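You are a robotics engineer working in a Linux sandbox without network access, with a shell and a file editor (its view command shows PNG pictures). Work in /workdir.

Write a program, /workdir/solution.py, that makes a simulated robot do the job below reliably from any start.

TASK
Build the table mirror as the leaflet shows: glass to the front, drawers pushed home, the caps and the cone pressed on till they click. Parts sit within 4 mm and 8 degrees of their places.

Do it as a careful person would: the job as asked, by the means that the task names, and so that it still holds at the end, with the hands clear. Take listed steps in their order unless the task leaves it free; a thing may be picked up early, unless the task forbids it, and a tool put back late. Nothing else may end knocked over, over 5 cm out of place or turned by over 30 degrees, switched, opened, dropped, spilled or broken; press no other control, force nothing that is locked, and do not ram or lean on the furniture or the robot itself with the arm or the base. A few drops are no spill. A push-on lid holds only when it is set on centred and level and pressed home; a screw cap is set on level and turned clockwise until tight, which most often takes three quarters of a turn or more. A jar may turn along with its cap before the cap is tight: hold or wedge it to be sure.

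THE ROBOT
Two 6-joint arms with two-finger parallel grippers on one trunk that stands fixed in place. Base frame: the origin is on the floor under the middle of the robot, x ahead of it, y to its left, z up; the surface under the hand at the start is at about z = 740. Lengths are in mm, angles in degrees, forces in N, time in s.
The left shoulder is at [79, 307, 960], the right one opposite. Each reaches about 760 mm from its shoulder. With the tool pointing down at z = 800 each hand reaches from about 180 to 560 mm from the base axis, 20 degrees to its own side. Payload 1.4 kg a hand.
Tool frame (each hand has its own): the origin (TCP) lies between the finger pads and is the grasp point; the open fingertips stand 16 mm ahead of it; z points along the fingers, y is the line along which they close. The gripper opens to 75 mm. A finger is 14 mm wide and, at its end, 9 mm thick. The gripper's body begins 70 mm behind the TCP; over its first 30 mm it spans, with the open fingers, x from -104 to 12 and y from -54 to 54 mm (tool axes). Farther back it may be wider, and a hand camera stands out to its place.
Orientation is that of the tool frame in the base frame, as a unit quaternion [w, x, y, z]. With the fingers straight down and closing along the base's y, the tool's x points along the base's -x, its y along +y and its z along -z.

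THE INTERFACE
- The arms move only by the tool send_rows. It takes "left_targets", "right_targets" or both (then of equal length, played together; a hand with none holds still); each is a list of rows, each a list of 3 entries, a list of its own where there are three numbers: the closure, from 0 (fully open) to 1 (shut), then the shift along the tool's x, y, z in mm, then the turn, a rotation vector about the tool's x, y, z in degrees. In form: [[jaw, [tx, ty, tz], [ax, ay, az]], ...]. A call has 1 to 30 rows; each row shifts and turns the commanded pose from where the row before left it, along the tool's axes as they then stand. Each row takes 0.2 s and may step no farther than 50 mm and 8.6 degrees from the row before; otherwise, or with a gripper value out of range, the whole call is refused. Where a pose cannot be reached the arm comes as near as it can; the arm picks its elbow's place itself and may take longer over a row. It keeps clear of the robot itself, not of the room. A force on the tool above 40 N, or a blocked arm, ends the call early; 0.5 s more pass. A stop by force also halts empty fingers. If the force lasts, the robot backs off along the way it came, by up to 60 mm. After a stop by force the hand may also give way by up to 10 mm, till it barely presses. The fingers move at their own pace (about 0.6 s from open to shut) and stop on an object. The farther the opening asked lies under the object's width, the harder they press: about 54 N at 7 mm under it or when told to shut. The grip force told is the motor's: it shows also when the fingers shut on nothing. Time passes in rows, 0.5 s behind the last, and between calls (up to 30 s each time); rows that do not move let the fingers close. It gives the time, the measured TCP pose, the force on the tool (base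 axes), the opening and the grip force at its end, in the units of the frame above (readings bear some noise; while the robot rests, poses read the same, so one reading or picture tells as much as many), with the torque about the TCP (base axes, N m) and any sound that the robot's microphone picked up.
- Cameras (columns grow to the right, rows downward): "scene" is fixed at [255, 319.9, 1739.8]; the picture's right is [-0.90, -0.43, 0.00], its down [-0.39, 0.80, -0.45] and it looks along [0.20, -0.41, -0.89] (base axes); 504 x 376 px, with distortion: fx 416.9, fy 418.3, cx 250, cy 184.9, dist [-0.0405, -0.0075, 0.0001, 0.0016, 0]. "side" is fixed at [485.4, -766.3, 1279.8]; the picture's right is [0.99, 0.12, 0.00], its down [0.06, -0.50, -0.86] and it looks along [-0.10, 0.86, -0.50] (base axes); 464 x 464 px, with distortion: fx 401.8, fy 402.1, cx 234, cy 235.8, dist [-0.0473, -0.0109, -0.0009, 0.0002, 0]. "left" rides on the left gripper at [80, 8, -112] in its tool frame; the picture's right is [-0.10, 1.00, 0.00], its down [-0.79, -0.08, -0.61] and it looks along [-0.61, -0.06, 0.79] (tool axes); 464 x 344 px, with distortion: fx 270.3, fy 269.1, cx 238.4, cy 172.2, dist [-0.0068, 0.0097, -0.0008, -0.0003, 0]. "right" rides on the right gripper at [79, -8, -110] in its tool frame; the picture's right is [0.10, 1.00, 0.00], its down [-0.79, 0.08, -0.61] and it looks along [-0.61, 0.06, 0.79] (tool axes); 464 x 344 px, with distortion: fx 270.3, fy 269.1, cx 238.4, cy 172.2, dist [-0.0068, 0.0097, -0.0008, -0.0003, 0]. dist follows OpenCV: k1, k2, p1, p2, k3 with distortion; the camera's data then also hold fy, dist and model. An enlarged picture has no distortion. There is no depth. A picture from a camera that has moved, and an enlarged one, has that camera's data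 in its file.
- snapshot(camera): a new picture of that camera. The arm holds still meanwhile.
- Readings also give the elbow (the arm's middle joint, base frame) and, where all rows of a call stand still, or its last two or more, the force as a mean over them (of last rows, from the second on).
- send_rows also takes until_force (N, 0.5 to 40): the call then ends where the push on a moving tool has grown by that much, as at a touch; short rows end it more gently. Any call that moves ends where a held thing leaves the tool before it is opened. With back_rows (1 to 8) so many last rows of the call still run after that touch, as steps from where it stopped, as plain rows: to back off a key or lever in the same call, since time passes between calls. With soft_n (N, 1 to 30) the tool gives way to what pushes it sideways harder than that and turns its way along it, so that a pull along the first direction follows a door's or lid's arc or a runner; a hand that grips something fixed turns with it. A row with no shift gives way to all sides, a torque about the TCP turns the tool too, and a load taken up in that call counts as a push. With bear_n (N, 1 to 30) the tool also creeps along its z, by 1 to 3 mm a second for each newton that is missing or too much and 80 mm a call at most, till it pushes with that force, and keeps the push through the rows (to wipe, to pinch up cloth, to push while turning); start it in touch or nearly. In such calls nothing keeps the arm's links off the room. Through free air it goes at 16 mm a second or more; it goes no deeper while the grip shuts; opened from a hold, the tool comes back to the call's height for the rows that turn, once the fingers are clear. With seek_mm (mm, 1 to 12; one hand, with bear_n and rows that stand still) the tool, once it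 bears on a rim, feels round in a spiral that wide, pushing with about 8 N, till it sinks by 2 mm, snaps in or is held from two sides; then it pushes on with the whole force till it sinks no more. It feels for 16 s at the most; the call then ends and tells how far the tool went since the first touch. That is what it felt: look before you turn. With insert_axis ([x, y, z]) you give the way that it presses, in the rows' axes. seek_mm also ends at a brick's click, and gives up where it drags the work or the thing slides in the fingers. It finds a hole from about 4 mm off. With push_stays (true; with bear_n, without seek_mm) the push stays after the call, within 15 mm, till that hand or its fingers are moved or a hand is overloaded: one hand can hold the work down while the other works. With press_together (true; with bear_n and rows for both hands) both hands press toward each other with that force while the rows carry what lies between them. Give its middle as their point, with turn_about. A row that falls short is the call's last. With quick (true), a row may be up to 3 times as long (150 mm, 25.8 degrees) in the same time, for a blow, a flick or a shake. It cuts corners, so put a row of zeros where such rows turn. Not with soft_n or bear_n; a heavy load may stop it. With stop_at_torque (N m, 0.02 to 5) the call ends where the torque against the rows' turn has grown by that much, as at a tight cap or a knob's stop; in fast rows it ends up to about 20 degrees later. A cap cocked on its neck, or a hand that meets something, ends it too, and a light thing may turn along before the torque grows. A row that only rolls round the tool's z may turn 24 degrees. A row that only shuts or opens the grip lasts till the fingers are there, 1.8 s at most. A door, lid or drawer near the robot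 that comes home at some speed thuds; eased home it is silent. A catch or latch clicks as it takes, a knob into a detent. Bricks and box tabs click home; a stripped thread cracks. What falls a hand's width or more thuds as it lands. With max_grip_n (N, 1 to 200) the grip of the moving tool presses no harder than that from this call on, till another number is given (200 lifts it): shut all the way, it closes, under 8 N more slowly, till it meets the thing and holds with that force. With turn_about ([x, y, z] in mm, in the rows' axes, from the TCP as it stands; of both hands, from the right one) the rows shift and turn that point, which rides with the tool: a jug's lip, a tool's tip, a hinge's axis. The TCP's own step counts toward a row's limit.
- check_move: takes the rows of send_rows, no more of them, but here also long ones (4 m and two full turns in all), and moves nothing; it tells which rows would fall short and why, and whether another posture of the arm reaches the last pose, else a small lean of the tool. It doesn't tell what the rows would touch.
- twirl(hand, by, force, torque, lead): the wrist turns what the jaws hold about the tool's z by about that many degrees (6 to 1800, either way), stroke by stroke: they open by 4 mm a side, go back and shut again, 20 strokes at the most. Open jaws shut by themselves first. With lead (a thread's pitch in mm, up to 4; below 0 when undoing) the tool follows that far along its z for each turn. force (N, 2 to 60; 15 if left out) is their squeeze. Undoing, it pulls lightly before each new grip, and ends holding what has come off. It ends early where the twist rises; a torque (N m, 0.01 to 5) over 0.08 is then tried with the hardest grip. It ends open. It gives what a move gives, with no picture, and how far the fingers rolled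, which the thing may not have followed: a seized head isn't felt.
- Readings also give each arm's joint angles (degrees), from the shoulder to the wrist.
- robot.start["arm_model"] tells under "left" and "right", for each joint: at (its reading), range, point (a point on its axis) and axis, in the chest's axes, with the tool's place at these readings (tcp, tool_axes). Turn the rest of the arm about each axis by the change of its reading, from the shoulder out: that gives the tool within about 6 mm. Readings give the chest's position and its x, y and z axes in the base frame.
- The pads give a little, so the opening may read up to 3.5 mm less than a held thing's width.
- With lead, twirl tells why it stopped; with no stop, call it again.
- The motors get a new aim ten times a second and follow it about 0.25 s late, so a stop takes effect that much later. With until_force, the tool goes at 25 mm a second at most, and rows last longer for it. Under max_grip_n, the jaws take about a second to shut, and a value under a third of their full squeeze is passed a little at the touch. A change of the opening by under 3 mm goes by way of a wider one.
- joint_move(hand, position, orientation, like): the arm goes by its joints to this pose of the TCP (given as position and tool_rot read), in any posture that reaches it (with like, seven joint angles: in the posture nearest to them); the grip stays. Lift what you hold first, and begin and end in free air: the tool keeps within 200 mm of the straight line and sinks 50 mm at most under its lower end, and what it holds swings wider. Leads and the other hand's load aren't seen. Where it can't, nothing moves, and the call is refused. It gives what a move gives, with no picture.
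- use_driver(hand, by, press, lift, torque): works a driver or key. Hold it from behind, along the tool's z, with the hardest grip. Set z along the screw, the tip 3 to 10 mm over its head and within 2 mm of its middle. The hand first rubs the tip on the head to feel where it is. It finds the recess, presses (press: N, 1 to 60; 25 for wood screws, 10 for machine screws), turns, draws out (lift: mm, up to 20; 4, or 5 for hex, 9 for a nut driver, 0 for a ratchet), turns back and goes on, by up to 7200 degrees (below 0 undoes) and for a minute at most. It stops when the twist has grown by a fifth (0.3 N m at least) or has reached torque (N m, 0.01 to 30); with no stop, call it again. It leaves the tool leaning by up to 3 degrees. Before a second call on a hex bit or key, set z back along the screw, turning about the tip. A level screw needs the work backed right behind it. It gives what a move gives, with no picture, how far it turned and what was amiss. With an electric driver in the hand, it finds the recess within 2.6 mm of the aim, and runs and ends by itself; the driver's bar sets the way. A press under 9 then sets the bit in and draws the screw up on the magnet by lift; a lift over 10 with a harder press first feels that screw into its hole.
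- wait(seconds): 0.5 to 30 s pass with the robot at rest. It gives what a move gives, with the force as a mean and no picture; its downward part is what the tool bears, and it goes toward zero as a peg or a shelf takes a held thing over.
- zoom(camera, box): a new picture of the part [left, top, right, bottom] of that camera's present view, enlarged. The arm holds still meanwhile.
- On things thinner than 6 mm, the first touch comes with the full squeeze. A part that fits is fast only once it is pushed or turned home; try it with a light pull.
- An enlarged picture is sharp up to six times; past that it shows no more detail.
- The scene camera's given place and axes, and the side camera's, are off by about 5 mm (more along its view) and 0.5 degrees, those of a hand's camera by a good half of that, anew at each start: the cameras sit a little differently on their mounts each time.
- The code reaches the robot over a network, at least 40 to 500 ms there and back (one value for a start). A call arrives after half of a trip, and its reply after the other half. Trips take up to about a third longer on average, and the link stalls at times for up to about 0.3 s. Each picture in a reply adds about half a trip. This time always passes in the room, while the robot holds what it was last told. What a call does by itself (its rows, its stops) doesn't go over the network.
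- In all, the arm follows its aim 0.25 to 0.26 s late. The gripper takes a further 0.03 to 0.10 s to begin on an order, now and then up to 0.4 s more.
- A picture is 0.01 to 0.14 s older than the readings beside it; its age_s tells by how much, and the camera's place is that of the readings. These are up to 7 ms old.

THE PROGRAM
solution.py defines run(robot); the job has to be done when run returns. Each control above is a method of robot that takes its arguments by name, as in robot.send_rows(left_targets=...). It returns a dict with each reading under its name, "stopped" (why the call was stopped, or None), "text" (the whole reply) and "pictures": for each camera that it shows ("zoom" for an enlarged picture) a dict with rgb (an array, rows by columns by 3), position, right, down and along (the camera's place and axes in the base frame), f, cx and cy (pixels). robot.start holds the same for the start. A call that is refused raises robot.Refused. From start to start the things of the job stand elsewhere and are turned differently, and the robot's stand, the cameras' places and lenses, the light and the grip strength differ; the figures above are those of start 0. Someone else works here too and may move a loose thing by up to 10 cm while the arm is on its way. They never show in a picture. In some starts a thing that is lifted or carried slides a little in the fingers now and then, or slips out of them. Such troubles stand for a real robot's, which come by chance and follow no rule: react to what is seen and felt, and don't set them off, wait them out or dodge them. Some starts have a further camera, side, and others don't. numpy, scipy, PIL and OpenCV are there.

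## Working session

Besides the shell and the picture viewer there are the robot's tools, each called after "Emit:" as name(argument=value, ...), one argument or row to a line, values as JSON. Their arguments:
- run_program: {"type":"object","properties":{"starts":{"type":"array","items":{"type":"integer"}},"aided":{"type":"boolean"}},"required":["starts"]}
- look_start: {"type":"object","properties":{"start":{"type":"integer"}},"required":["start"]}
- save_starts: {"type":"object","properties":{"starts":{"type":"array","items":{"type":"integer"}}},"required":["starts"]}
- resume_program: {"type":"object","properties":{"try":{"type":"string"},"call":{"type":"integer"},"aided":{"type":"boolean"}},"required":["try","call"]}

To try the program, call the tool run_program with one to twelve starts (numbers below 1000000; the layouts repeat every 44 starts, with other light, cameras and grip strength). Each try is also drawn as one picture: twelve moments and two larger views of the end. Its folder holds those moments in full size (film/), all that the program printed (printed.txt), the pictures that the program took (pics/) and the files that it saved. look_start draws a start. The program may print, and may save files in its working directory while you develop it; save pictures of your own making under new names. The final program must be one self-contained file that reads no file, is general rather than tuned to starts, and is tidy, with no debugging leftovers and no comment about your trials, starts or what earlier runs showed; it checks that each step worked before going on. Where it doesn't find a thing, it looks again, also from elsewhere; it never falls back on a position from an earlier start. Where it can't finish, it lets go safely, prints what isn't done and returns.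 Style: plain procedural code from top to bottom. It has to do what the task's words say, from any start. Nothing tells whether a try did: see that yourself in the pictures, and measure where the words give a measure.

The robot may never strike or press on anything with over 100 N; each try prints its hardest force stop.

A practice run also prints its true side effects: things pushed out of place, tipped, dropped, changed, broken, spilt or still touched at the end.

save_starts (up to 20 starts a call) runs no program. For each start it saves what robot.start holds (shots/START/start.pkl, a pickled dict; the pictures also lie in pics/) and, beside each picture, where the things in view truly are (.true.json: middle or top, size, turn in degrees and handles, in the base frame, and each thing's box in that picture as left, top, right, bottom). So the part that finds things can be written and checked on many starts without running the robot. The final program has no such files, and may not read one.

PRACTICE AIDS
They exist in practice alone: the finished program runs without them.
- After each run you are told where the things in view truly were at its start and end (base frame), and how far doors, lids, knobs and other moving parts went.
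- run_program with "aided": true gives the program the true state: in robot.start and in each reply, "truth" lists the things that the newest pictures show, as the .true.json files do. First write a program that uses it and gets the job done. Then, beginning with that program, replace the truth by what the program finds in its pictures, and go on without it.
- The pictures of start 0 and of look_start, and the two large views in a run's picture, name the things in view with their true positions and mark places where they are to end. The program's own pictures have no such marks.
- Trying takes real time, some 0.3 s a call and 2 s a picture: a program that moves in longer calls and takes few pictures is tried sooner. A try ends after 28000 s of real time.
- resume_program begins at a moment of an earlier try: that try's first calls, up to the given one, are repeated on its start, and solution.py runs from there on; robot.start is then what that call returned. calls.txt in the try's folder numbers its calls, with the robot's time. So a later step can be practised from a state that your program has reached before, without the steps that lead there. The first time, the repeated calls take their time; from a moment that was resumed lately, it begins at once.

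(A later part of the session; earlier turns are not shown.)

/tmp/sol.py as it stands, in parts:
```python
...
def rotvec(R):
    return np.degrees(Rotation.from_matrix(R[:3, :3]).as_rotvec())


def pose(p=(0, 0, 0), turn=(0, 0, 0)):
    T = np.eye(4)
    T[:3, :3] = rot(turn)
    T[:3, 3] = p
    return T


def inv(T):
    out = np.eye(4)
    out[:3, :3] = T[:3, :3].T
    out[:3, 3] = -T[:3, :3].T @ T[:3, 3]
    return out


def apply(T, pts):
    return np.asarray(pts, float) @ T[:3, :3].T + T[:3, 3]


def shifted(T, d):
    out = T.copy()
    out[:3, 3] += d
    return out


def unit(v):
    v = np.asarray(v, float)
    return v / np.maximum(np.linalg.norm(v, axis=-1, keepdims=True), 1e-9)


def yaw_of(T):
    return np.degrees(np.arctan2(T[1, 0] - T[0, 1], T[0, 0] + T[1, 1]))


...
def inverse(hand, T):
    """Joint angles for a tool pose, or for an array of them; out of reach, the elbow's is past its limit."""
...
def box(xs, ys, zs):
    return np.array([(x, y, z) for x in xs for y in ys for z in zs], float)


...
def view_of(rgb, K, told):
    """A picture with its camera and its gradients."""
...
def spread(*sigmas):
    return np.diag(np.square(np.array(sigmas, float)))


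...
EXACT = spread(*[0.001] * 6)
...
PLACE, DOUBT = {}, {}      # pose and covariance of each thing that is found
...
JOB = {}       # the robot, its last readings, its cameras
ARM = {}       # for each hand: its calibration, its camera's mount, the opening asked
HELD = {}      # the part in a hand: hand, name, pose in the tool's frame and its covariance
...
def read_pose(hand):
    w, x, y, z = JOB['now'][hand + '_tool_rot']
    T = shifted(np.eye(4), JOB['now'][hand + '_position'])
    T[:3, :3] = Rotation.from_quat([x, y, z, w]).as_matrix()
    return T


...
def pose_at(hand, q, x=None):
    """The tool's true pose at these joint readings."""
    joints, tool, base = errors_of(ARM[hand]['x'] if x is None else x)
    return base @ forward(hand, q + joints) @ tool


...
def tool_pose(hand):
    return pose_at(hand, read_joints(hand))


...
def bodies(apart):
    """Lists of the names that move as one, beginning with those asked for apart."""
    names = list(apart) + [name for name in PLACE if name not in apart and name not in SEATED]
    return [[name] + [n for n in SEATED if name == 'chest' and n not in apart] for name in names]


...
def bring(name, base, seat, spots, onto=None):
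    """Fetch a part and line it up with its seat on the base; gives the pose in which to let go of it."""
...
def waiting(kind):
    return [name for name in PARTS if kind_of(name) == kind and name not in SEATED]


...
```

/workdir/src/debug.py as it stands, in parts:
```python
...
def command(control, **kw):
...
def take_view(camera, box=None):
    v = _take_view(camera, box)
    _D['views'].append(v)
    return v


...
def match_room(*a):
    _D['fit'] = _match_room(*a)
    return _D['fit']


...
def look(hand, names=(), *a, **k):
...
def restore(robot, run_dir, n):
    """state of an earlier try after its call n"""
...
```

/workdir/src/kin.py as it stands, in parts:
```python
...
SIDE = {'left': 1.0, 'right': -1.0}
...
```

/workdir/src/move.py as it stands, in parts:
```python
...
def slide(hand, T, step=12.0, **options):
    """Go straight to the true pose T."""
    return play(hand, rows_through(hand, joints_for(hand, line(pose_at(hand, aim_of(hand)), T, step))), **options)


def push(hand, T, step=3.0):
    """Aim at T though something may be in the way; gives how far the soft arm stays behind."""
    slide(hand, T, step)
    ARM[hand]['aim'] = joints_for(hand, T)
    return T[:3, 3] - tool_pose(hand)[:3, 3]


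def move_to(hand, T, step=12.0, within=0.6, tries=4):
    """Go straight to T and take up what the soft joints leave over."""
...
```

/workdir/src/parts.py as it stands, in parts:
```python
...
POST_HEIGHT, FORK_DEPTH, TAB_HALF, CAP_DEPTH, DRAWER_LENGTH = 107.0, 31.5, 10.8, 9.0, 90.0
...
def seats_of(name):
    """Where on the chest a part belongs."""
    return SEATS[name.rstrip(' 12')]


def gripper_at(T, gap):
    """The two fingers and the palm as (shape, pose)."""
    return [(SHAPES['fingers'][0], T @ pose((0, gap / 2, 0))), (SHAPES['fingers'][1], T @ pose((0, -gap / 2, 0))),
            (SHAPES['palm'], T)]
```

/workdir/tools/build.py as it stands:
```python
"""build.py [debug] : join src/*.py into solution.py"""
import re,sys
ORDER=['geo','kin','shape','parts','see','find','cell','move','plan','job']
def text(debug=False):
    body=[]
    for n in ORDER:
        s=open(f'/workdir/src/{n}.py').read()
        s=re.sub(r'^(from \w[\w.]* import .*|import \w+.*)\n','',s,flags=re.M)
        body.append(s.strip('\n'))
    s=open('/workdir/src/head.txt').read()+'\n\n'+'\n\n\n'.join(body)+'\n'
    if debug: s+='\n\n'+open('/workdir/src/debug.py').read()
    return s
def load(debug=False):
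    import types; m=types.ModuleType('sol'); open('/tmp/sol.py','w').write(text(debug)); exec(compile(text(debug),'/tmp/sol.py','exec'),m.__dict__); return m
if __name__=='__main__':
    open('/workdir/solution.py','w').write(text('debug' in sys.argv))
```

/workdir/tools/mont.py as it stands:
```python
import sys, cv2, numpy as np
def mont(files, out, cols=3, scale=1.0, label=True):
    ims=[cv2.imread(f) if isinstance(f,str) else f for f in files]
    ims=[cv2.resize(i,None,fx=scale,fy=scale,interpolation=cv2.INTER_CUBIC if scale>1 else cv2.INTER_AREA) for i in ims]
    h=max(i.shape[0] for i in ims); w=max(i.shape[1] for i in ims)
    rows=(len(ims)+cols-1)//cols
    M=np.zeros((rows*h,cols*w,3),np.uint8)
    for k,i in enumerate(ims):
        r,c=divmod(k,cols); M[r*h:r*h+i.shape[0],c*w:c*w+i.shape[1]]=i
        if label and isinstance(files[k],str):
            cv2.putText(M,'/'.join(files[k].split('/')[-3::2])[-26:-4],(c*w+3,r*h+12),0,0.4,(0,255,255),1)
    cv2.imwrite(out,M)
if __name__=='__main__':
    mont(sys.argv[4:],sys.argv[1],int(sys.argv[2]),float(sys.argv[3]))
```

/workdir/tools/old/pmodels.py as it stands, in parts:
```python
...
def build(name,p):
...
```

View /workdir/v/a.jpg

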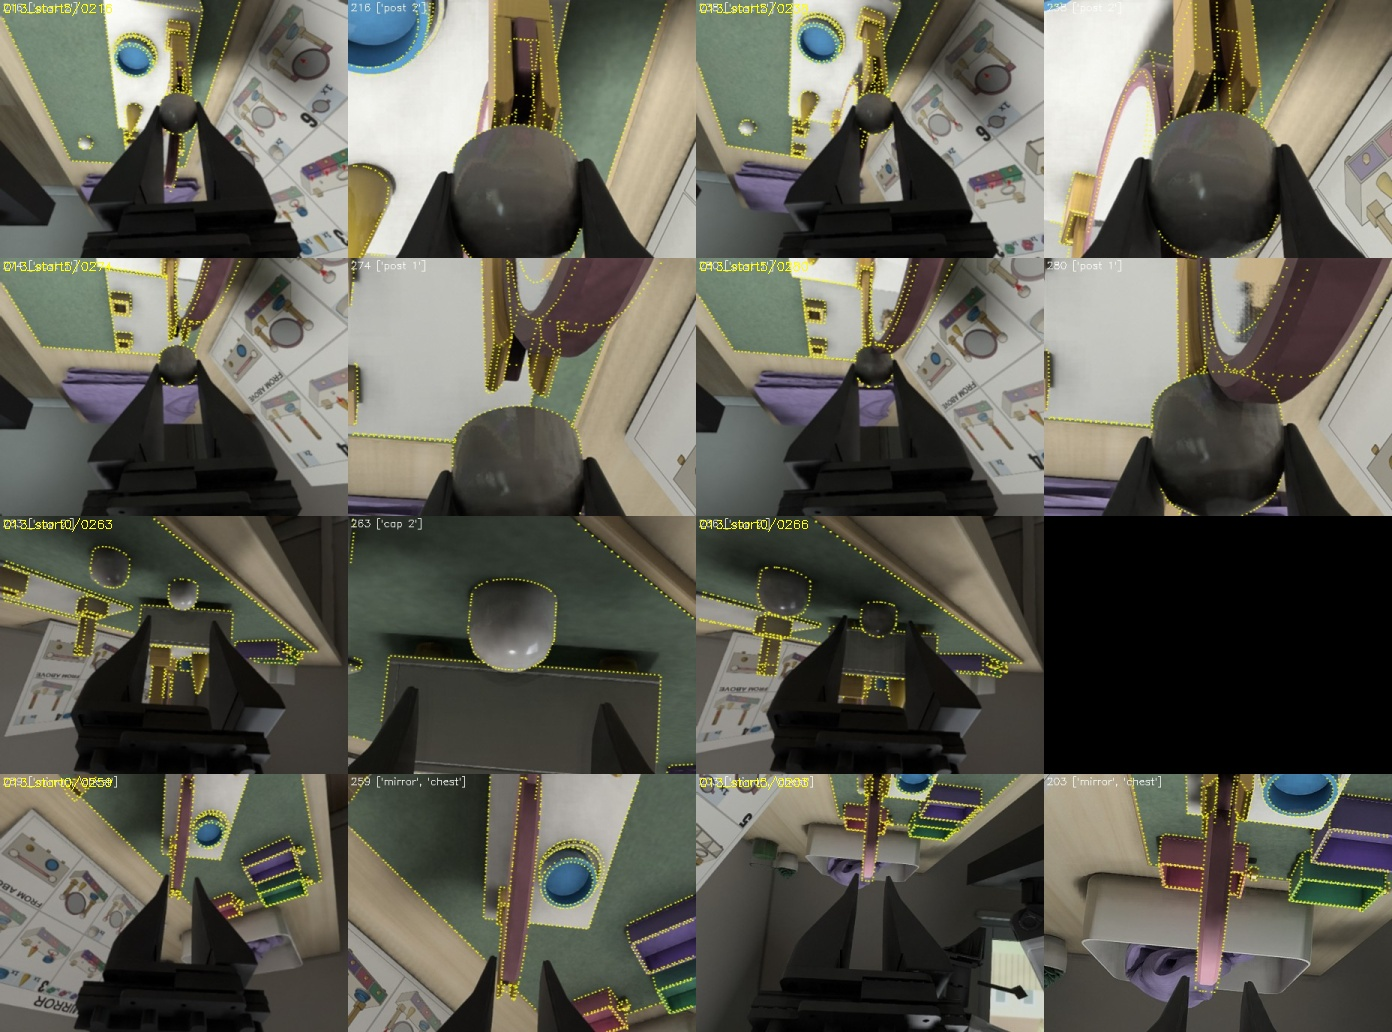

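```bash
cd /workdir && cat > hook.py <<'E'
def _run(robot):
    restore(robot, '013_start5', 51)
    hand = 'right'
    rng = np.random.default_rng(0)
    still = [0.0, [0, 0, 0], [0, 0, 0]]
    for n_still in (0, 2, 5):
        for size in (1.0, 3.0):
            errs, settle = [], []
            for k in range(7):
                A = read_pose(hand)
                B = shifted(A, size * unit(rng.standard_normal(3)))
                rows = [[0.0, (inv(A) @ B)[:3, 3].tolist(), [0, 0, 0]]] + [still] * n_still
                command('send_rows', right_targets=rows)
                C = read_pose(hand)
                command('wait', seconds=0.5)
                D = read_pose(hand)
                errs.append((np.linalg.norm((C - B)[:3, 3]), np.linalg.norm((D - B)[:3, 3]), np.linalg.norm((D - C)[:3, 3])))
            print(n_still, size, np.round(np.mean(errs, axis=0), 2).tolist(), np.round(np.max(errs, axis=0), 2).tolist())
E
grep -E "^\[5[0-3]\]" runs/013_start5/debug.txt | cut -c1-150
```

```text
[50]   r 16 d[-52.4  25.2  -0.9]  p[ 249.1 -120.8  923.5] F[ 1.2  0.  -0.2] gap 74.8 
[51] LOOK right [] -> [] fix [-0.1  0.3 -0.1  0.3 -0.1 -0. ] match 548/690 2.2s
[51] TAKE cone right pitch 12 w 23.8 cost 0.5 t=134
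[52]   r 23 d[  87.1  -69.3 -107. ]  p[ 268.5 -241.2  815.7] F[-0.6 -0.7  1.4] gap 44.1 
```

```bash
cd /workdir && sed -i "s/'013_start5', 51/'013_start5', 52/" hook.py
```

```text
(no output)
```

Emit:
resume_program(
  try="013_start5",
  call=52,
)

```text
start 5: the program ran to its end; ended at 214 s after 84 calls; force stops 0; side effects: none; picture: runs/014_start5/film.png
truly, at the start (base frame, mm): cream drawer chest middle [430.0, 37.0, 785.0], turned -91.0 degrees; green mini drawer middle [318.0, 284.0, 765.0], turned -91.0 degrees; pink mini drawer middle [465.0, 281.0, 765.0], turned -91.0 degrees; purple mini drawer middle [316.0, 194.0, 765.0], turned -91.0 degrees; gold mirror post middle [392.0, -138.0, 805.0], turned -91.0 degrees; gold mirror post middle [390.0, -218.0, 805.0], turned -91.0 degrees; round pink mirror middle [481.0, -179.0, 812.0], turned -91.0 degrees; blue earring dish middle [311.0, 86.0, 756.0], turned 53.0 degrees; white post cap middle [292.0, -111.0, 759.0], turned -91.0 degrees; white post cap middle [291.0, -171.0, 759.0], turned -91.0 degrees; yellow ring cone middle [273.0, -230.0, 773.0], turned 17.0 degrees; green felt board middle [385.0, 28.0, 744.0], turned -91.0 degrees; wooden parts stand middle [436.0, -179.0, 781.0], turned -91.0 degrees; table mirror leaflet middle [665.0, -53.0, 873.0], turned -92.0 degrees; folded lilac t-shirt middle [419.0, -484.0, 769.0], turned -89.0 degrees; folded lilac t-shirt middle [436.0, -479.0, 749.0], turned -91.0 degrees
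truly, at the end (base frame, mm): cream drawer chest middle [430.0, 37.0, 785.0], turned -91.0 degrees; green mini drawer middle [318.0, 284.0, 765.0], turned -91.0 degrees; pink mini drawer middle [465.0, 281.0, 765.0], turned -91.0 degrees; purple mini drawer middle [316.0, 194.0, 765.0], turned -91.0 degrees; gold mirror post middle [392.0, -138.0, 805.0], turned -91.0 degrees; gold mirror post middle [390.0, -218.0, 805.0], turned -91.0 degrees; round pink mirror middle [481.0, -179.0, 812.0], turned -91.0 degrees; blue earring dish middle [419.0, 208.0, 756.0], turned -53.0 degrees; white post cap middle [292.0, -111.0, 759.0], turned -91.0 degrees; white post cap middle [291.0, -171.0, 759.0], turned -91.0 degrees; yellow ring cone middle [273.0, -230.0, 773.0], turned 17.0 degrees; wooden parts stand middle [436.0, -179.0, 781.0], turned -91.0 degrees; folded lilac t-shirt middle [419.0, -484.0, 769.0], turned -89.0 degrees; folded lilac t-shirt middle [436.0, -479.0, 749.0], turned -91.0 degrees; green felt board middle [385.0, 28.0, 744.0], turned -91.0 degrees; white washing basket middle [475.0, 490.0, 785.0], turned -180.0 degrees
0 1.0 [1.0, 0.99, 0.08] [1.69, 1.64, 0.22]
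0 3.0 [1.01, 1.01, 0.07] [1.27, 1.29, 0.17]
2 1.0 [0.82, 0.83, 0.04] [1.68, 1.75, 0.1]
2 3.0 [0.75, 0.75, 0.04] [1.06, 1.06, 0.1]
5 1.0 [0.71, 0.73, 0.06] [1.0, 1.0, 0.14]
5 3.0 [0.78, 0.75, 0.07] [1.13, 1.13, 0.17]
```

```bash
cd /workdir && python3 - <<'E'
import sys,pickle; sys.path.insert(0,'/workdir/src')
from kin import *
np.set_printoptions(precision=2,suppress=True,linewidth=200)
def rp(r,h):
    w,x,y,z=r[h+'_tool_rot']; T=shifted(np.eye(4),r[h+'_position']); T[:3,:3]=Rotation.from_quat([x,y,z,w]).as_matrix(); return T
def cp(p):
    u,_,vt=np.linalg.svd(np.c_[p['right'],p['down'],p['along']]); T=shifted(np.eye(4),p['position']); T[:3,:3]=u@vt; return T
for d in ('013_start0','013_start5'):
    f=open(f'runs/{d}/replies.pkl','rb'); now=pickle.load(f); M={'left':[],'right':[]}
    while True:
        try: c,k,r=pickle.load(f)
        except EOFError: break
        if 'left_position' in r: now=r
        if c=='snapshot' and k['camera'] in SIDE:
            h=k['camera']; M[h].append(inv(rp(now,h))@cp(r['pictures'][h]))
    for h in M:
        v=np.array([np.r_[m[:3,3],rotvec(inv(M[h][0])@m)] for m in M[h]])
        print(d,h,'first',v[0],'median',np.median(v,0),'mad',1.48*np.median(abs(v-np.median(v,0)),0))
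print(now['left_tool_rot'],now['left_position'],r.keys())
E
```

```text
013_start0 left first [  80.36    7.87 -111.34    0.      0.      0.  ] median [  79.95    7.5  -111.11   -0.11    0.05   -0.07] mad [0.38 0.4  0.33 0.07 0.1  0.08]
013_start0 right first [  79.     -8.58 -111.12    0.      0.      0.  ] median [  78.95   -8.19 -111.38   -0.05   -0.01    0.05] mad [0.47 0.42 0.32 0.07 0.06 0.08]
013_start5 left first [  80.61    7.89 -111.03    0.      0.      0.  ] median [  80.28    7.62 -111.33    0.06   -0.11    0.  ] mad [0.26 0.23 0.21 0.09 0.09 0.09]
013_start5 right first [  80.86   -8.4  -112.59    0.      0.      0.  ] median [  80.13   -7.52 -112.74   -0.19    0.03    0.04] mad [0.35 0.5  0.16 0.07 0.06 0.07]
[0.207, 0.617, 0.747, -0.135] [456.1, -51.1, 943.4] dict_keys(['stopped', 'text', '3.51 times; it has an f, cx and cy of its own', 'truth', 'pictures'])
```

```bash
cd /workdir && cat > hook.py <<'E'
def _run(robot):
    restore(robot, '013_start5', 52)
    hand = 'right'
    rng = np.random.default_rng(0)
    v = take_view(hand)
    M = inv(read_pose(hand)) @ v['told']
    P = v['told'] @ inv(M)
    out = []
    for size in (0.0, 0.5, 1.0, 3.0):
        errs = []
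        for k in range(6):
            A = read_pose(hand)
            d = size * unit(rng.standard_normal(3))
            command('send_rows', right_targets=[[0.4, (d @ A[:3, :3]).tolist(), [0, 0, 0]]])
            v = take_view(hand)
            Q = v['told'] @ inv(M)
            errs.append((np.linalg.norm((read_pose(hand) - A)[:3, 3] - d), np.linalg.norm((Q - P)[:3, 3] - d)))
            out.append((d, read_pose(hand), Q, v['rgb'], v['K'], v['told'], JOB['now']['right_joint angles']))
            P = Q
        print(size, np.round(np.mean(errs, axis=0), 2).tolist(), np.round(np.max(errs, axis=0), 2).tolist())
    _pk.dump(out, open('exp.pkl', 'wb'))
E
```

```text
(no output)
```

Emit:
resume_program(
  try="013_start5",
  call=52,
)

```text
start 5: the program ran to its end; ended at 135 s after 49 calls; force stops 0; side effects: none; picture: runs/015_start5/film.png
truly, at the start (base frame, mm): cream drawer chest middle [430.0, 37.0, 785.0], turned -91.0 degrees; green mini drawer middle [318.0, 284.0, 765.0], turned -91.0 degrees; pink mini drawer middle [465.0, 281.0, 765.0], turned -91.0 degrees; purple mini drawer middle [316.0, 194.0, 765.0], turned -91.0 degrees; gold mirror post middle [392.0, -138.0, 805.0], turned -91.0 degrees; gold mirror post middle [390.0, -218.0, 805.0], turned -91.0 degrees; round pink mirror middle [481.0, -179.0, 812.0], turned -91.0 degrees; blue earring dish middle [311.0, 86.0, 756.0], turned 53.0 degrees; white post cap middle [292.0, -111.0, 759.0], turned -91.0 degrees; white post cap middle [291.0, -171.0, 759.0], turned -91.0 degrees; yellow ring cone middle [273.0, -230.0, 773.0], turned 17.0 degrees; green felt board middle [385.0, 28.0, 744.0], turned -91.0 degrees; wooden parts stand middle [436.0, -179.0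, 781.0], turned -91.0 degrees; table mirror leaflet middle [665.0, -53.0, 873.0], turned -92.0 degrees; folded lilac t-shirt middle [419.0, -484.0, 769.0], turned -89.0 degrees; folded lilac t-shirt middle [436.0, -479.0, 749.0], turned -91.0 degrees
truly, at the end (base frame, mm): cream drawer chest middle [430.0, 37.0, 785.0], turned -91.0 degrees; green mini drawer middle [318.0, 284.0, 765.0], turned -91.0 degrees; pink mini drawer middle [465.0, 281.0, 765.0], turned -91.0 degrees; purple mini drawer middle [316.0, 194.0, 765.0], turned -91.0 degrees; gold mirror post middle [392.0, -138.0, 805.0], turned -91.0 degrees; gold mirror post middle [390.0, -218.0, 805.0], turned -91.0 degrees; round pink mirror middle [481.0, -179.0, 812.0], turned -91.0 degrees; blue earring dish middle [419.0, 208.0, 756.0], turned -53.0 degrees; white post cap middle [292.0, -111.0, 759.0], turned -91.0 degrees; white post cap middle [291.0, -171.0, 759.0], turned -91.0 degrees; yellow ring cone middle [273.0, -230.0, 773.0], turned 17.0 degrees; wooden parts stand middle [436.0, -179.0, 781.0], turned -91.0 degrees; folded lilac t-shirt middle [419.0, -484.0, 769.0], turned -89.0 degrees; folded lilac t-shirt middle [436.0, -479.0, 749.0], turned -91.0 degrees; green felt board middle [385.0, 28.0, 744.0], turned -91.0 degrees; white washing basket middle [475.0, 490.0, 785.0], turned -180.0 degrees
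0.0 [0.2, 0.19] [1.21, 1.15]
0.5 [0.85, 0.8] [1.46, 1.72]
1.0 [0.85, 0.81] [1.58, 1.62]
3.0 [1.01, 0.98] [1.82, 1.77]
```

```bash
cd /workdir && cat > /tmp/t.py <<'E'
import sys,pickle,types; sys.path.insert(0,'/workdir/tools')
import build; m=build.load(True); g=m.__dict__; globals().update(g)
class R: start={'left_position':0}
restore(R,'013_start5',52)
out=pickle.load(open('runs/015_start5/exp.pkl','rb'))
res=[]
for d,A,Q,rgb,K,told,j in out:
    T=pose_at('right',inverse('right',A)); v=view_of(rgb,K,told); v['cam']=T@ARM['right']['mount']
    others=[p+(2.0,) for p in gripper_at(T,44)]
    piv=T[:3,3]; groups=bodies([])
    fit=m.match_room([v],groups,[EXACT]*len(groups),others,piv,spread(3,3,3,.1,.1,.1),[np.eye(4)]*(len(groups)+1))
    true=inv(fit['moves'][0])@T
    res.append((d,A[:3,3],Q[:3,3],true[:3,3]))
res=np.array(res); D=np.diff(res,axis=0); cmd=res[1:,0]
for a,b,n in ((D[:,1],cmd,'read-cmd'),(D[:,2],cmd,'pic-cmd'),(D[:,3],cmd,'vis-cmd'),(D[:,3],D[:,1],'vis-read'),(D[:,3],D[:,2],'vis-pic'),(D[:,2],D[:,1],'pic-read')):
    print(n,np.sqrt(((a-b)[5:]**2).mean(0)).round(2).tolist(), np.sqrt(((a-b)[:5]**2).mean(0)).round(2).tolist())
for k in range(5,12): print(cmd[k],D[k,1],D[k,2],D[k,3])
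E
OMP_NUM_THREADS=1 python3 /tmp/t.py
```

```text
read-cmd [0.57, 0.49, 0.65] [0.0, 0.0, 0.0]
pic-cmd [0.65, 0.44, 0.59] [0.0, 0.0, 0.0]
vis-cmd [0.67, 0.61, 0.75] [0.0, 0.01, 0.01]
vis-read [0.22, 0.54, 0.22] [0.0, 0.01, 0.01]
vis-pic [0.27, 0.49, 0.26] [0.0, 0.01, 0.01]
pic-read [0.19, 0.2, 0.16] [0.0, 0.0, 0.0]
[ 0.2  0.5 -0.1] [ 0.5  0.5 -0.2] [ 0.3  0.7 -0.2] [ 0.5  0.3 -0.1]
[ 0.4 -0.2  0.1] [1.3 0.2 1. ] [1.8 0.6 0.8] [1.4 0.9 1. ]
[ 0.4  0.  -0.3] [0. 0. 0.] [ 0.1 -0.   0. ] [0.  0.1 0. ]
[-0.4 -0.2  0.1] [0.1 0.  0. ] [0.  0.  0.1] [0.  0.  0.1]
[-0.5 -0.1 -0.1] [-0.5  1.1 -0.9] [-0.9  0.5 -0.9] [-0.3  0.2 -0.6]
[0.4 0.2 0.3] [ 0.2 -0.7  0.3] [ 0.3 -0.6 -0. ] [-0. -0.  0.]
[-0.6 -0.1  0.8] [-0.5  0.1  0.3] [-0.4  0.1  0.5] [-0.5 -0.1  0.2]
```

```bash
cd /workdir && cat > hook.py <<'E'
def _run(robot):
    s5 = _os.getcwd().endswith('start5')
    restore(robot, *(('013_start5', 40) if s5 else ('013_start0', 82)))
    name = min(waiting('drawer'), key=ease_of)
    home = seats_of(name)[0]
    spots = box((-29, 29), (DRAWER_LENGTH,), (0, 31))
    bring(name, 'chest', home, spots)
    hand = HELD['hand']
    def at(depth, dx=0, dz=3):
        return PLACE['chest'] @ home @ pose((dx, depth - DRAWER_LENGTH, dz)) @ inv(HELD['T'])
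    for dx in (0, 2.2, -2.2, 3.2):
        move_to(hand, at(-8), 4, 1.0)
        look(hand, ['chest'], apply(at(0) @ HELD['T'], spots))
        move_to(hand, at(-4, dx), 4, 0.8)
        out = []
        for depth in (3, 8, 14):
            lag = push(hand, at(depth, dx), 2.5) @ PLACE['chest'][:3, :3]
            out.append(lag.round(1).tolist())
        was = PLACE['chest']
        look(hand, ['chest'], apply(at(0) @ HELD['T'], spots))
        print(dx, out, 'chest', (inv(was) @ PLACE['chest'])[:2, 3], round(yaw_of(inv(was) @ PLACE['chest']), 1), 'drawer', (inv(PLACE['chest'] @ home) @ tool_pose(hand) @ HELD['T'])[:3, 3])
        slide(hand, at(-8, dx), 4)
E
python3 tools/build.py debug
```

```text
(no output)
```

Emit:
resume_program(
  try="013_start5",
  call=40,
)

```text
start 5: the program ran to its end; ended at 156 s after 68 calls; force stops 0; side effects: chest drawer pink is still touched; picture: runs/016_start5/film.png
truly, at the start (base frame, mm): cream drawer chest middle [430.0, 37.0, 785.0], turned -91.0 degrees; green mini drawer middle [318.0, 284.0, 765.0], turned -91.0 degrees; pink mini drawer middle [465.0, 281.0, 765.0], turned -91.0 degrees; purple mini drawer middle [316.0, 194.0, 765.0], turned -91.0 degrees; gold mirror post middle [392.0, -138.0, 805.0], turned -91.0 degrees; gold mirror post middle [390.0, -218.0, 805.0], turned -91.0 degrees; round pink mirror middle [481.0, -179.0, 812.0], turned -91.0 degrees; blue earring dish middle [311.0, 86.0, 756.0], turned 53.0 degrees; white post cap middle [292.0, -111.0, 759.0], turned -91.0 degrees; white post cap middle [291.0, -171.0, 759.0], turned -91.0 degrees; yellow ring cone middle [273.0, -230.0, 773.0], turned 17.0 degrees; green felt board middle [385.0, 28.0, 744.0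], turned -91.0 degrees; wooden parts stand middle [436.0, -179.0, 781.0], turned -91.0 degrees; table mirror leaflet middle [665.0, -53.0, 873.0], turned -92.0 degrees; folded lilac t-shirt middle [419.0, -484.0, 769.0], turned -89.0 degrees; folded lilac t-shirt middle [436.0, -479.0, 749.0], turned -91.0 degrees
truly, at the end (base frame, mm): cream drawer chest middle [430.0, 37.0, 785.0], turned -91.0 degrees; green mini drawer middle [318.0, 284.0, 765.0], turned -91.0 degrees; pink mini drawer middle [321.0, 37.0, 778.0], turned -91.0 degrees; purple mini drawer middle [316.0, 194.0, 765.0], turned -91.0 degrees; gold mirror post middle [392.0, -138.0, 805.0], turned -91.0 degrees; gold mirror post middle [390.0, -218.0, 805.0], turned -91.0 degrees; round pink mirror middle [481.0, -179.0, 812.0], turned -91.0 degrees; blue earring dish middle [419.0, 208.0, 756.0], turned -53.0 degrees; white post cap middle [292.0, -111.0, 759.0], turned -91.0 degrees; white post cap middle [291.0, -171.0, 759.0], turned -91.0 degrees; yellow ring cone middle [273.0, -230.0, 773.0], turned 17.0 degrees; green felt board middle [385.0, 27.0, 744.0], turned -91.0 degrees; wooden parts stand middle [436.0, -179.0, 781.0], turned -91.0 degrees; folded lilac t-shirt middle [419.0, -484.0, 769.0], turned -89.0 degrees; folded lilac t-shirt middle [436.0, -479.0, 749.0], turned -91.0 degrees; table mirror leaflet middle [665.0, -53.0, 873.0], turned -92.0 degrees
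0 [[0.3, 0.4, -0.3], [0.6, 0.9, -0.2], [0.8, 0.5, -1.3]] chest [0. 0.] 0.0 drawer [ -0.  -77.7   4.1]
2.2 [[1.6, 1.5, 1.3], [2.2, 0.7, 1.0], [2.1, 0.6, 1.0]] chest [0. 0.] 0.0 drawer [  0.5 -77.2   2. ]
-2.2 [[-0.4, -1.0, -0.2], [-1.2, -0.4, 0.1], [-1.4, -0.3, -0.2]] chest [0. 0.] 0.0 drawer [ -0.3 -76.1   3. ]
3.2 [[2.2, 2.3, 0.3], [2.7, 2.7, 0.7], [2.7, 2.8, 0.9]] chest [0. 0.] 0.0 drawer [  0.4 -79.2   1.9]
```

Emit:
resume_program(
  try="013_start0",
  call=82,
)

```text
start 0: the program ran to its end; ended at 233 s after 65 calls; force stops 0; side effects: chest drawer purple is still touched; picture: runs/017_start0/film.png
truly, at the start (base frame, mm): cream drawer chest middle [517.0, -57.0, 785.0], turned -89.0 degrees; green mini drawer middle [396.0, 186.0, 765.0], turned -89.0 degrees; pink mini drawer middle [543.0, 189.0, 765.0], turned -89.0 degrees; purple mini drawer middle [397.0, 96.0, 765.0], turned -89.0 degrees; gold mirror post middle [485.0, -232.0, 805.0], turned -89.0 degrees; gold mirror post middle [486.0, -312.0, 805.0], turned -89.0 degrees; round pink mirror middle [576.0, -271.0, 812.0], turned -89.0 degrees; blue earring dish middle [373.0, -65.0, 756.0], turned 11.0 degrees; white post cap middle [369.0, -204.0, 759.0], turned -6.0 degrees; white post cap middle [386.0, -269.0, 759.0], turned -89.0 degrees; yellow ring cone middle [387.0, -329.0, 773.0], turned -89.0 degrees; wooden parts stand middle [531.0, -272.0, 781.0], turned -89.0 degrees; white washing basket middle [575.0, 390.0, 785.0], turned 180.0 degrees; lilac t-shirt middle [598.0, 398.0, 788.0]; green felt board middle [472.0, -68.0, 744.0], turned -89.0 degrees; folded lilac t-shirt middle [519.0, -584.0, 769.0], turned -89.0 degrees
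truly, at the end (base frame, mm): cream drawer chest middle [457.0, -104.0, 785.0], turned -123.0 degrees; green mini drawer middle [396.0, 186.0, 765.0], turned -89.0 degrees; pink mini drawer middle [543.0, 189.0, 765.0], turned -89.0 degrees; purple mini drawer middle [331.0, -98.0, 777.0], turned -123.0 degrees; gold mirror post middle [485.0, -232.0, 805.0], turned -89.0 degrees; gold mirror post middle [486.0, -312.0, 805.0], turned -89.0 degrees; round pink mirror middle [576.0, -271.0, 812.0], turned -89.0 degrees; blue earring dish middle [501.0, 115.0, 756.0], turned -79.0 degrees; white post cap middle [369.0, -204.0, 759.0], turned -6.0 degrees; white post cap middle [386.0, -269.0, 759.0], turned -89.0 degrees; yellow ring cone middle [387.0, -329.0, 773.0], turned -89.0 degrees; green felt board middle [472.0, -68.0, 744.0], turned -89.0 degrees; wooden parts stand middle [531.0, -272.0, 781.0], turned -89.0 degrees
0 [[0.6, 0.3, 0.2], [1.3, -0.3, -0.1], [1.0, -0.8, 0.1]] chest [-0.2 -0.1] 0.1 drawer [  0.3 -74.6   2.3]
2.2 [[0.7, 3.4, 0.6], [0.2, 3.6, 0.3], [-1.1, 3.9, 1.1]] chest [-0.6  5.1] 3.5 drawer [ -3.1 -89.2   2.2]
-2.2 [[-0.7, -0.1, -0.1], [-0.6, -0.3, -0.7], [-1.2, -0.4, -0.8]] chest [ 0.1 -0. ] 0.0 drawer [ -0.7 -74.8   3.8]
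3.2 [[0.8, 4.2, 2.5], [1.3, 6.7, 4.1], [1.6, 8.0, 3.9]] chest [-0.5  4.8] 2.6 drawer [ -2.8 -92.6  -0.7]
```

```bash
cd /workdir && f() { sed 's/  */ /g; s/\[ /[/g; s/ \]/]/g' | cut -c1-170; }; grep -E "TAKE|LOOK|held|moved" runs/017_start0/debug.txt | f | sed -n 6,18p;  grep -E "TAKE|LOOK" runs/016_start5/debug.txt | f | sed -n '1p;5,6p'; ls runs/017_start0/dbg runs/016_start5/dbg | tr '\n' ' '
```

```text
[95] LOOK left ['chest'] -> ['chest'] fix [0.4 1.4 -1.2 0.5 0. -0.] match 510/631 0.58(0.73,0.71,151) 0.66(0.75,0.82,502) 0.67(0.77,0.82,507) 4.4s
[95] chest moved [0.1 0. -0.9 -0.5 -0.5 0.] est [451.3 -97.4 785.3] y-129.3 t0.2
[95] held purple drawer slid [0.1 0. -1.6 -0.6 -0.1 0.] inchest [63.9 -156.4 17.8] r[-1.3 1.1 0.5]
[100] LOOK left ['chest'] -> ['chest'] fix [0.5 0.5 -0.7 0.1 0.1 0.1] match 531/638 0.53(0.71,0.64,156) 0.60(0.76,0.70,522) 0.59(0.76,0.68,522) 4.0s
[100] chest moved [-0. -0.1 0. -0. -0. 0.] est [451.3 -97.5 785.3] y-129.3 t0.2
[100] held purple drawer slid [0.4 0. -0.5 -0.1 0. 0.] inchest [63. -148.9 14.1] r[-0. 0.1 -0.1]
[107] LOOK left ['chest'] -> ['chest'] fix [-0.9 -0.8 -0.1 0. 0.1 -0.2] match 519/627 0.65(0.80,0.74,185) 0.51(0.84,0.45,418) 0.53(0.65,0.74,368) 4.1s
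[107] chest moved [0. 0.3 -0.1 -0.1 -0.1 0.1] est [451.3 -97.2 785.3] y-129.1 t0.3
[107] held purple drawer slid [-0.2 -0.1 0.7 -0.1 -0.7 -0.1] inchest [64.3 -124.6 14.5] r[0.8 -0.1 -0.1]
[111] LOOK left ['chest'] -> ['chest'] fix [1.4 1.2 -0.2 0. -0. 0.3] match 514/629 0.61(0.78,0.70,158) 0.67(0.83,0.72,496) 0.67(0.83,0.72,497) 4.1s
[111] chest moved [-0.1 -0.6 0. 0.1 0. -0.] est [451.1 -97.8 785.3] y-129.2 t0.3
[111] held purple drawer slid [1.5 -0.1 1.6 0.3 4.2 -0.] inchest [62.8 -149.4 13.9] r[-3.8 -0.4 -0.]
[120] LOOK left ['chest'] -> ['chest'] fix [-1.5 -1. -0.3 -0. 0. -0.3] match 562/677 0.58(0.79,0.63,192) 0.66(0.87,0.66,411) 0.66(0.87,0.65,408) 4.8s
[40] TAKE pink drawer left pitch 6 w 58 cost 2.2 t=32
[62] LOOK left ['chest'] -> [] fix [1.3 0.7 0. -0. -0.1 0.3] match 300/349 0.00(0.00,0.00,0) 0.68(0.79,0.80,272) 0.56(0.67,0.77,273) 3.2s
[69] LOOK left ['chest'] -> [] fix [-1. -0.8 -0.3 0. 0.1 -0.2] match 183/227 0.00(0.00,0.00,0) 0.74(0.79,0.91,269) 0.74(0.79,0.91,270) 3.6s
runs/016_start5/dbg: 0043.jpg 0046.jpg 0053.jpg 0062.jpg 0069.jpg 0073.jpg 0080.jpg 0085.jpg 0094.jpg 0098.jpg 0107.jpg  runs/017_start0/dbg: 0086.jpg 0089.jpg 0095.jpg 0100.jpg 0107.jpg 0111.jpg 0120.jpg 0126.jpg 0133.jpg 0139.jpg 0146.jpg 
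```

```bash
cd /workdir && python3 tools/mont.py v/a.jpg 1 1.4 runs/017_start0/dbg/0111.jpg runs/017_start0/dbg/0120.jpg runs/016_start5/dbg/0062.jpg
```

```text
(no output)
```

View /workdir/v/a.jpg

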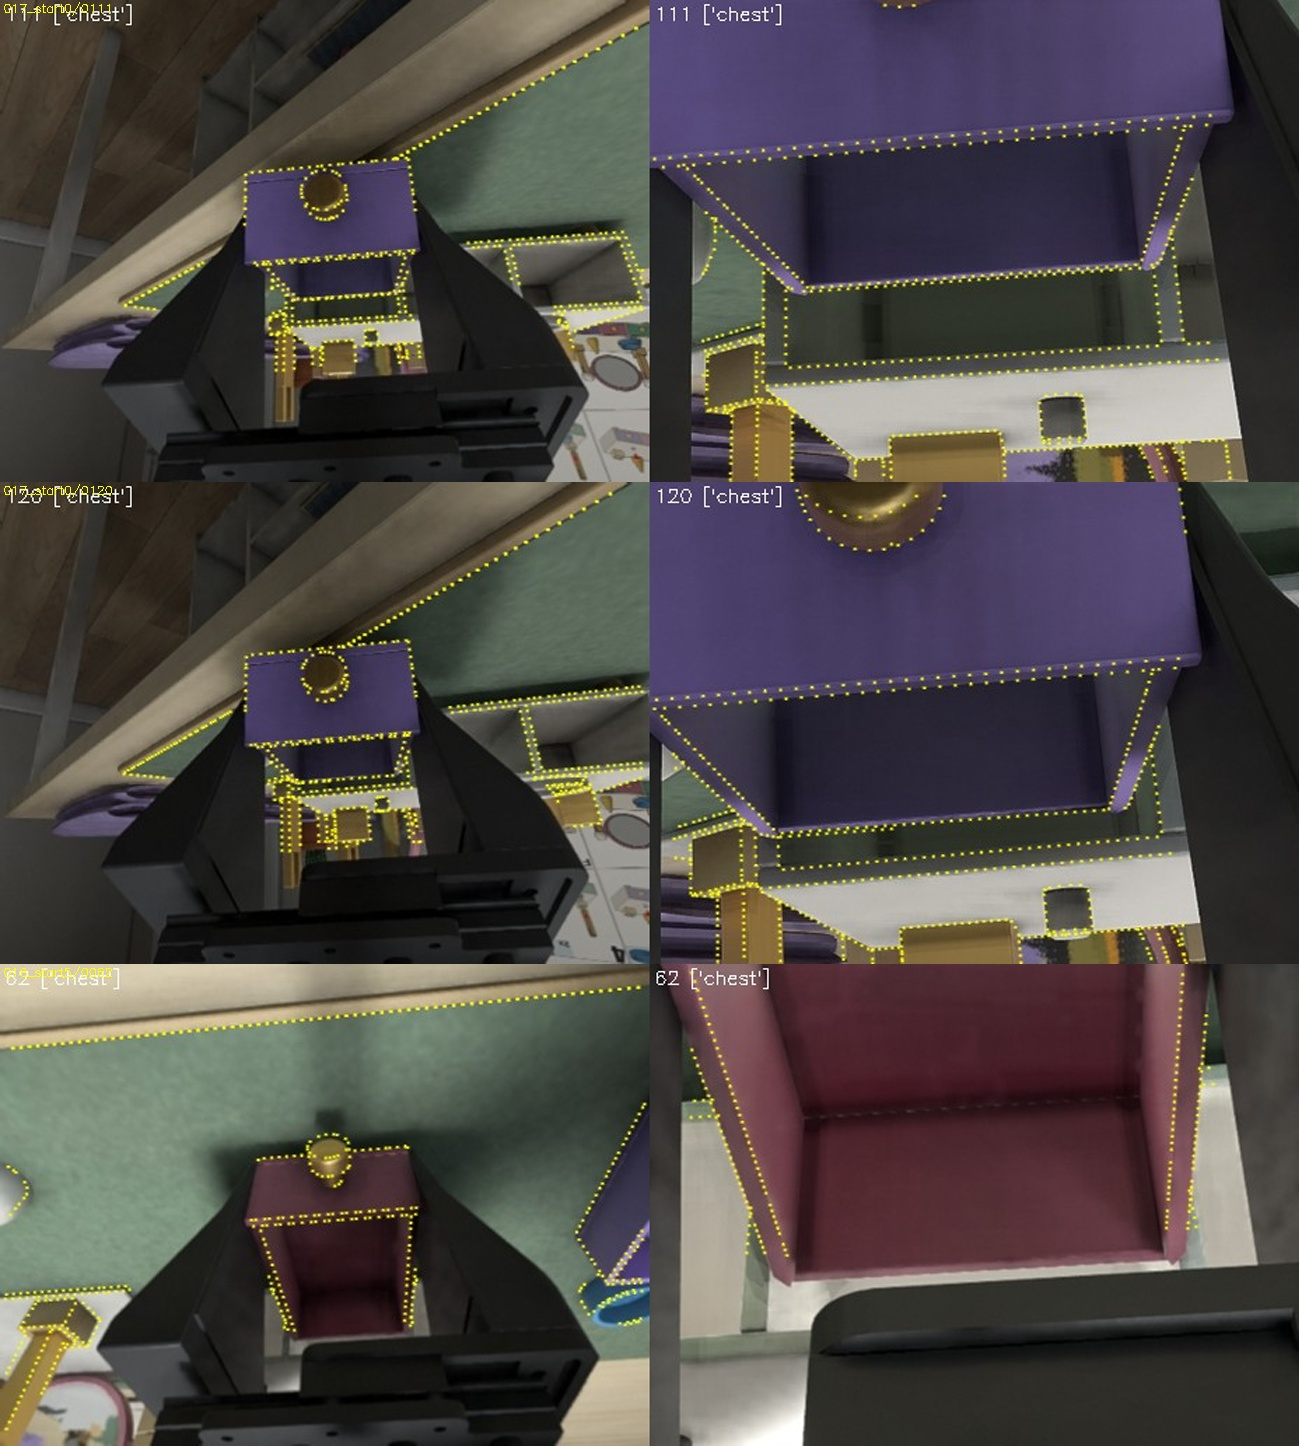

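```bash
cd /workdir
cp -r src /tmp/src_before_rewrite; python3 - <<'E'
import json,glob
for s in range(20):
    t=json.load(open(glob.glob(f'/workdir/shots/{s}/pics/*scene.true.json')[0]))
    t=t if isinstance(t,list) else t.get('things',t)
    g=lambda k:[x for x in t if k in x['name']]
    print(s,[x.get('yaw') for x in g('round')],[x.get('yaw') for x in g('stand')],end='; ')
E
```

```text
0 [-89.0] [-89.0]; 1 [-95.0] [-95.0]; 2 [-93.0] [-93.0]; 3 [-92.0] [-92.0]; 4 [-90.0] [-90.0]; 5 [-91.0] [-91.0]; 6 [-94.0] [-94.0]; 7 [-90.0] [-90.0]; 8 [-89.0] [-89.0]; 9 [-91.0] [-91.0]; 10 [-90.0] [-90.0]; 11 [-92.0] []; 12 [-90.0] [-90.0]; 13 [-92.0] [-92.0]; 14 [-89.0] [-89.0]; 15 [-89.0] [-89.0]; 16 [-90.0] [-90.0]; 17 [-90.0] [-90.0]; 18 [-89.0] [-89.0]; 19 [-90.0] [-90.0]; 
```

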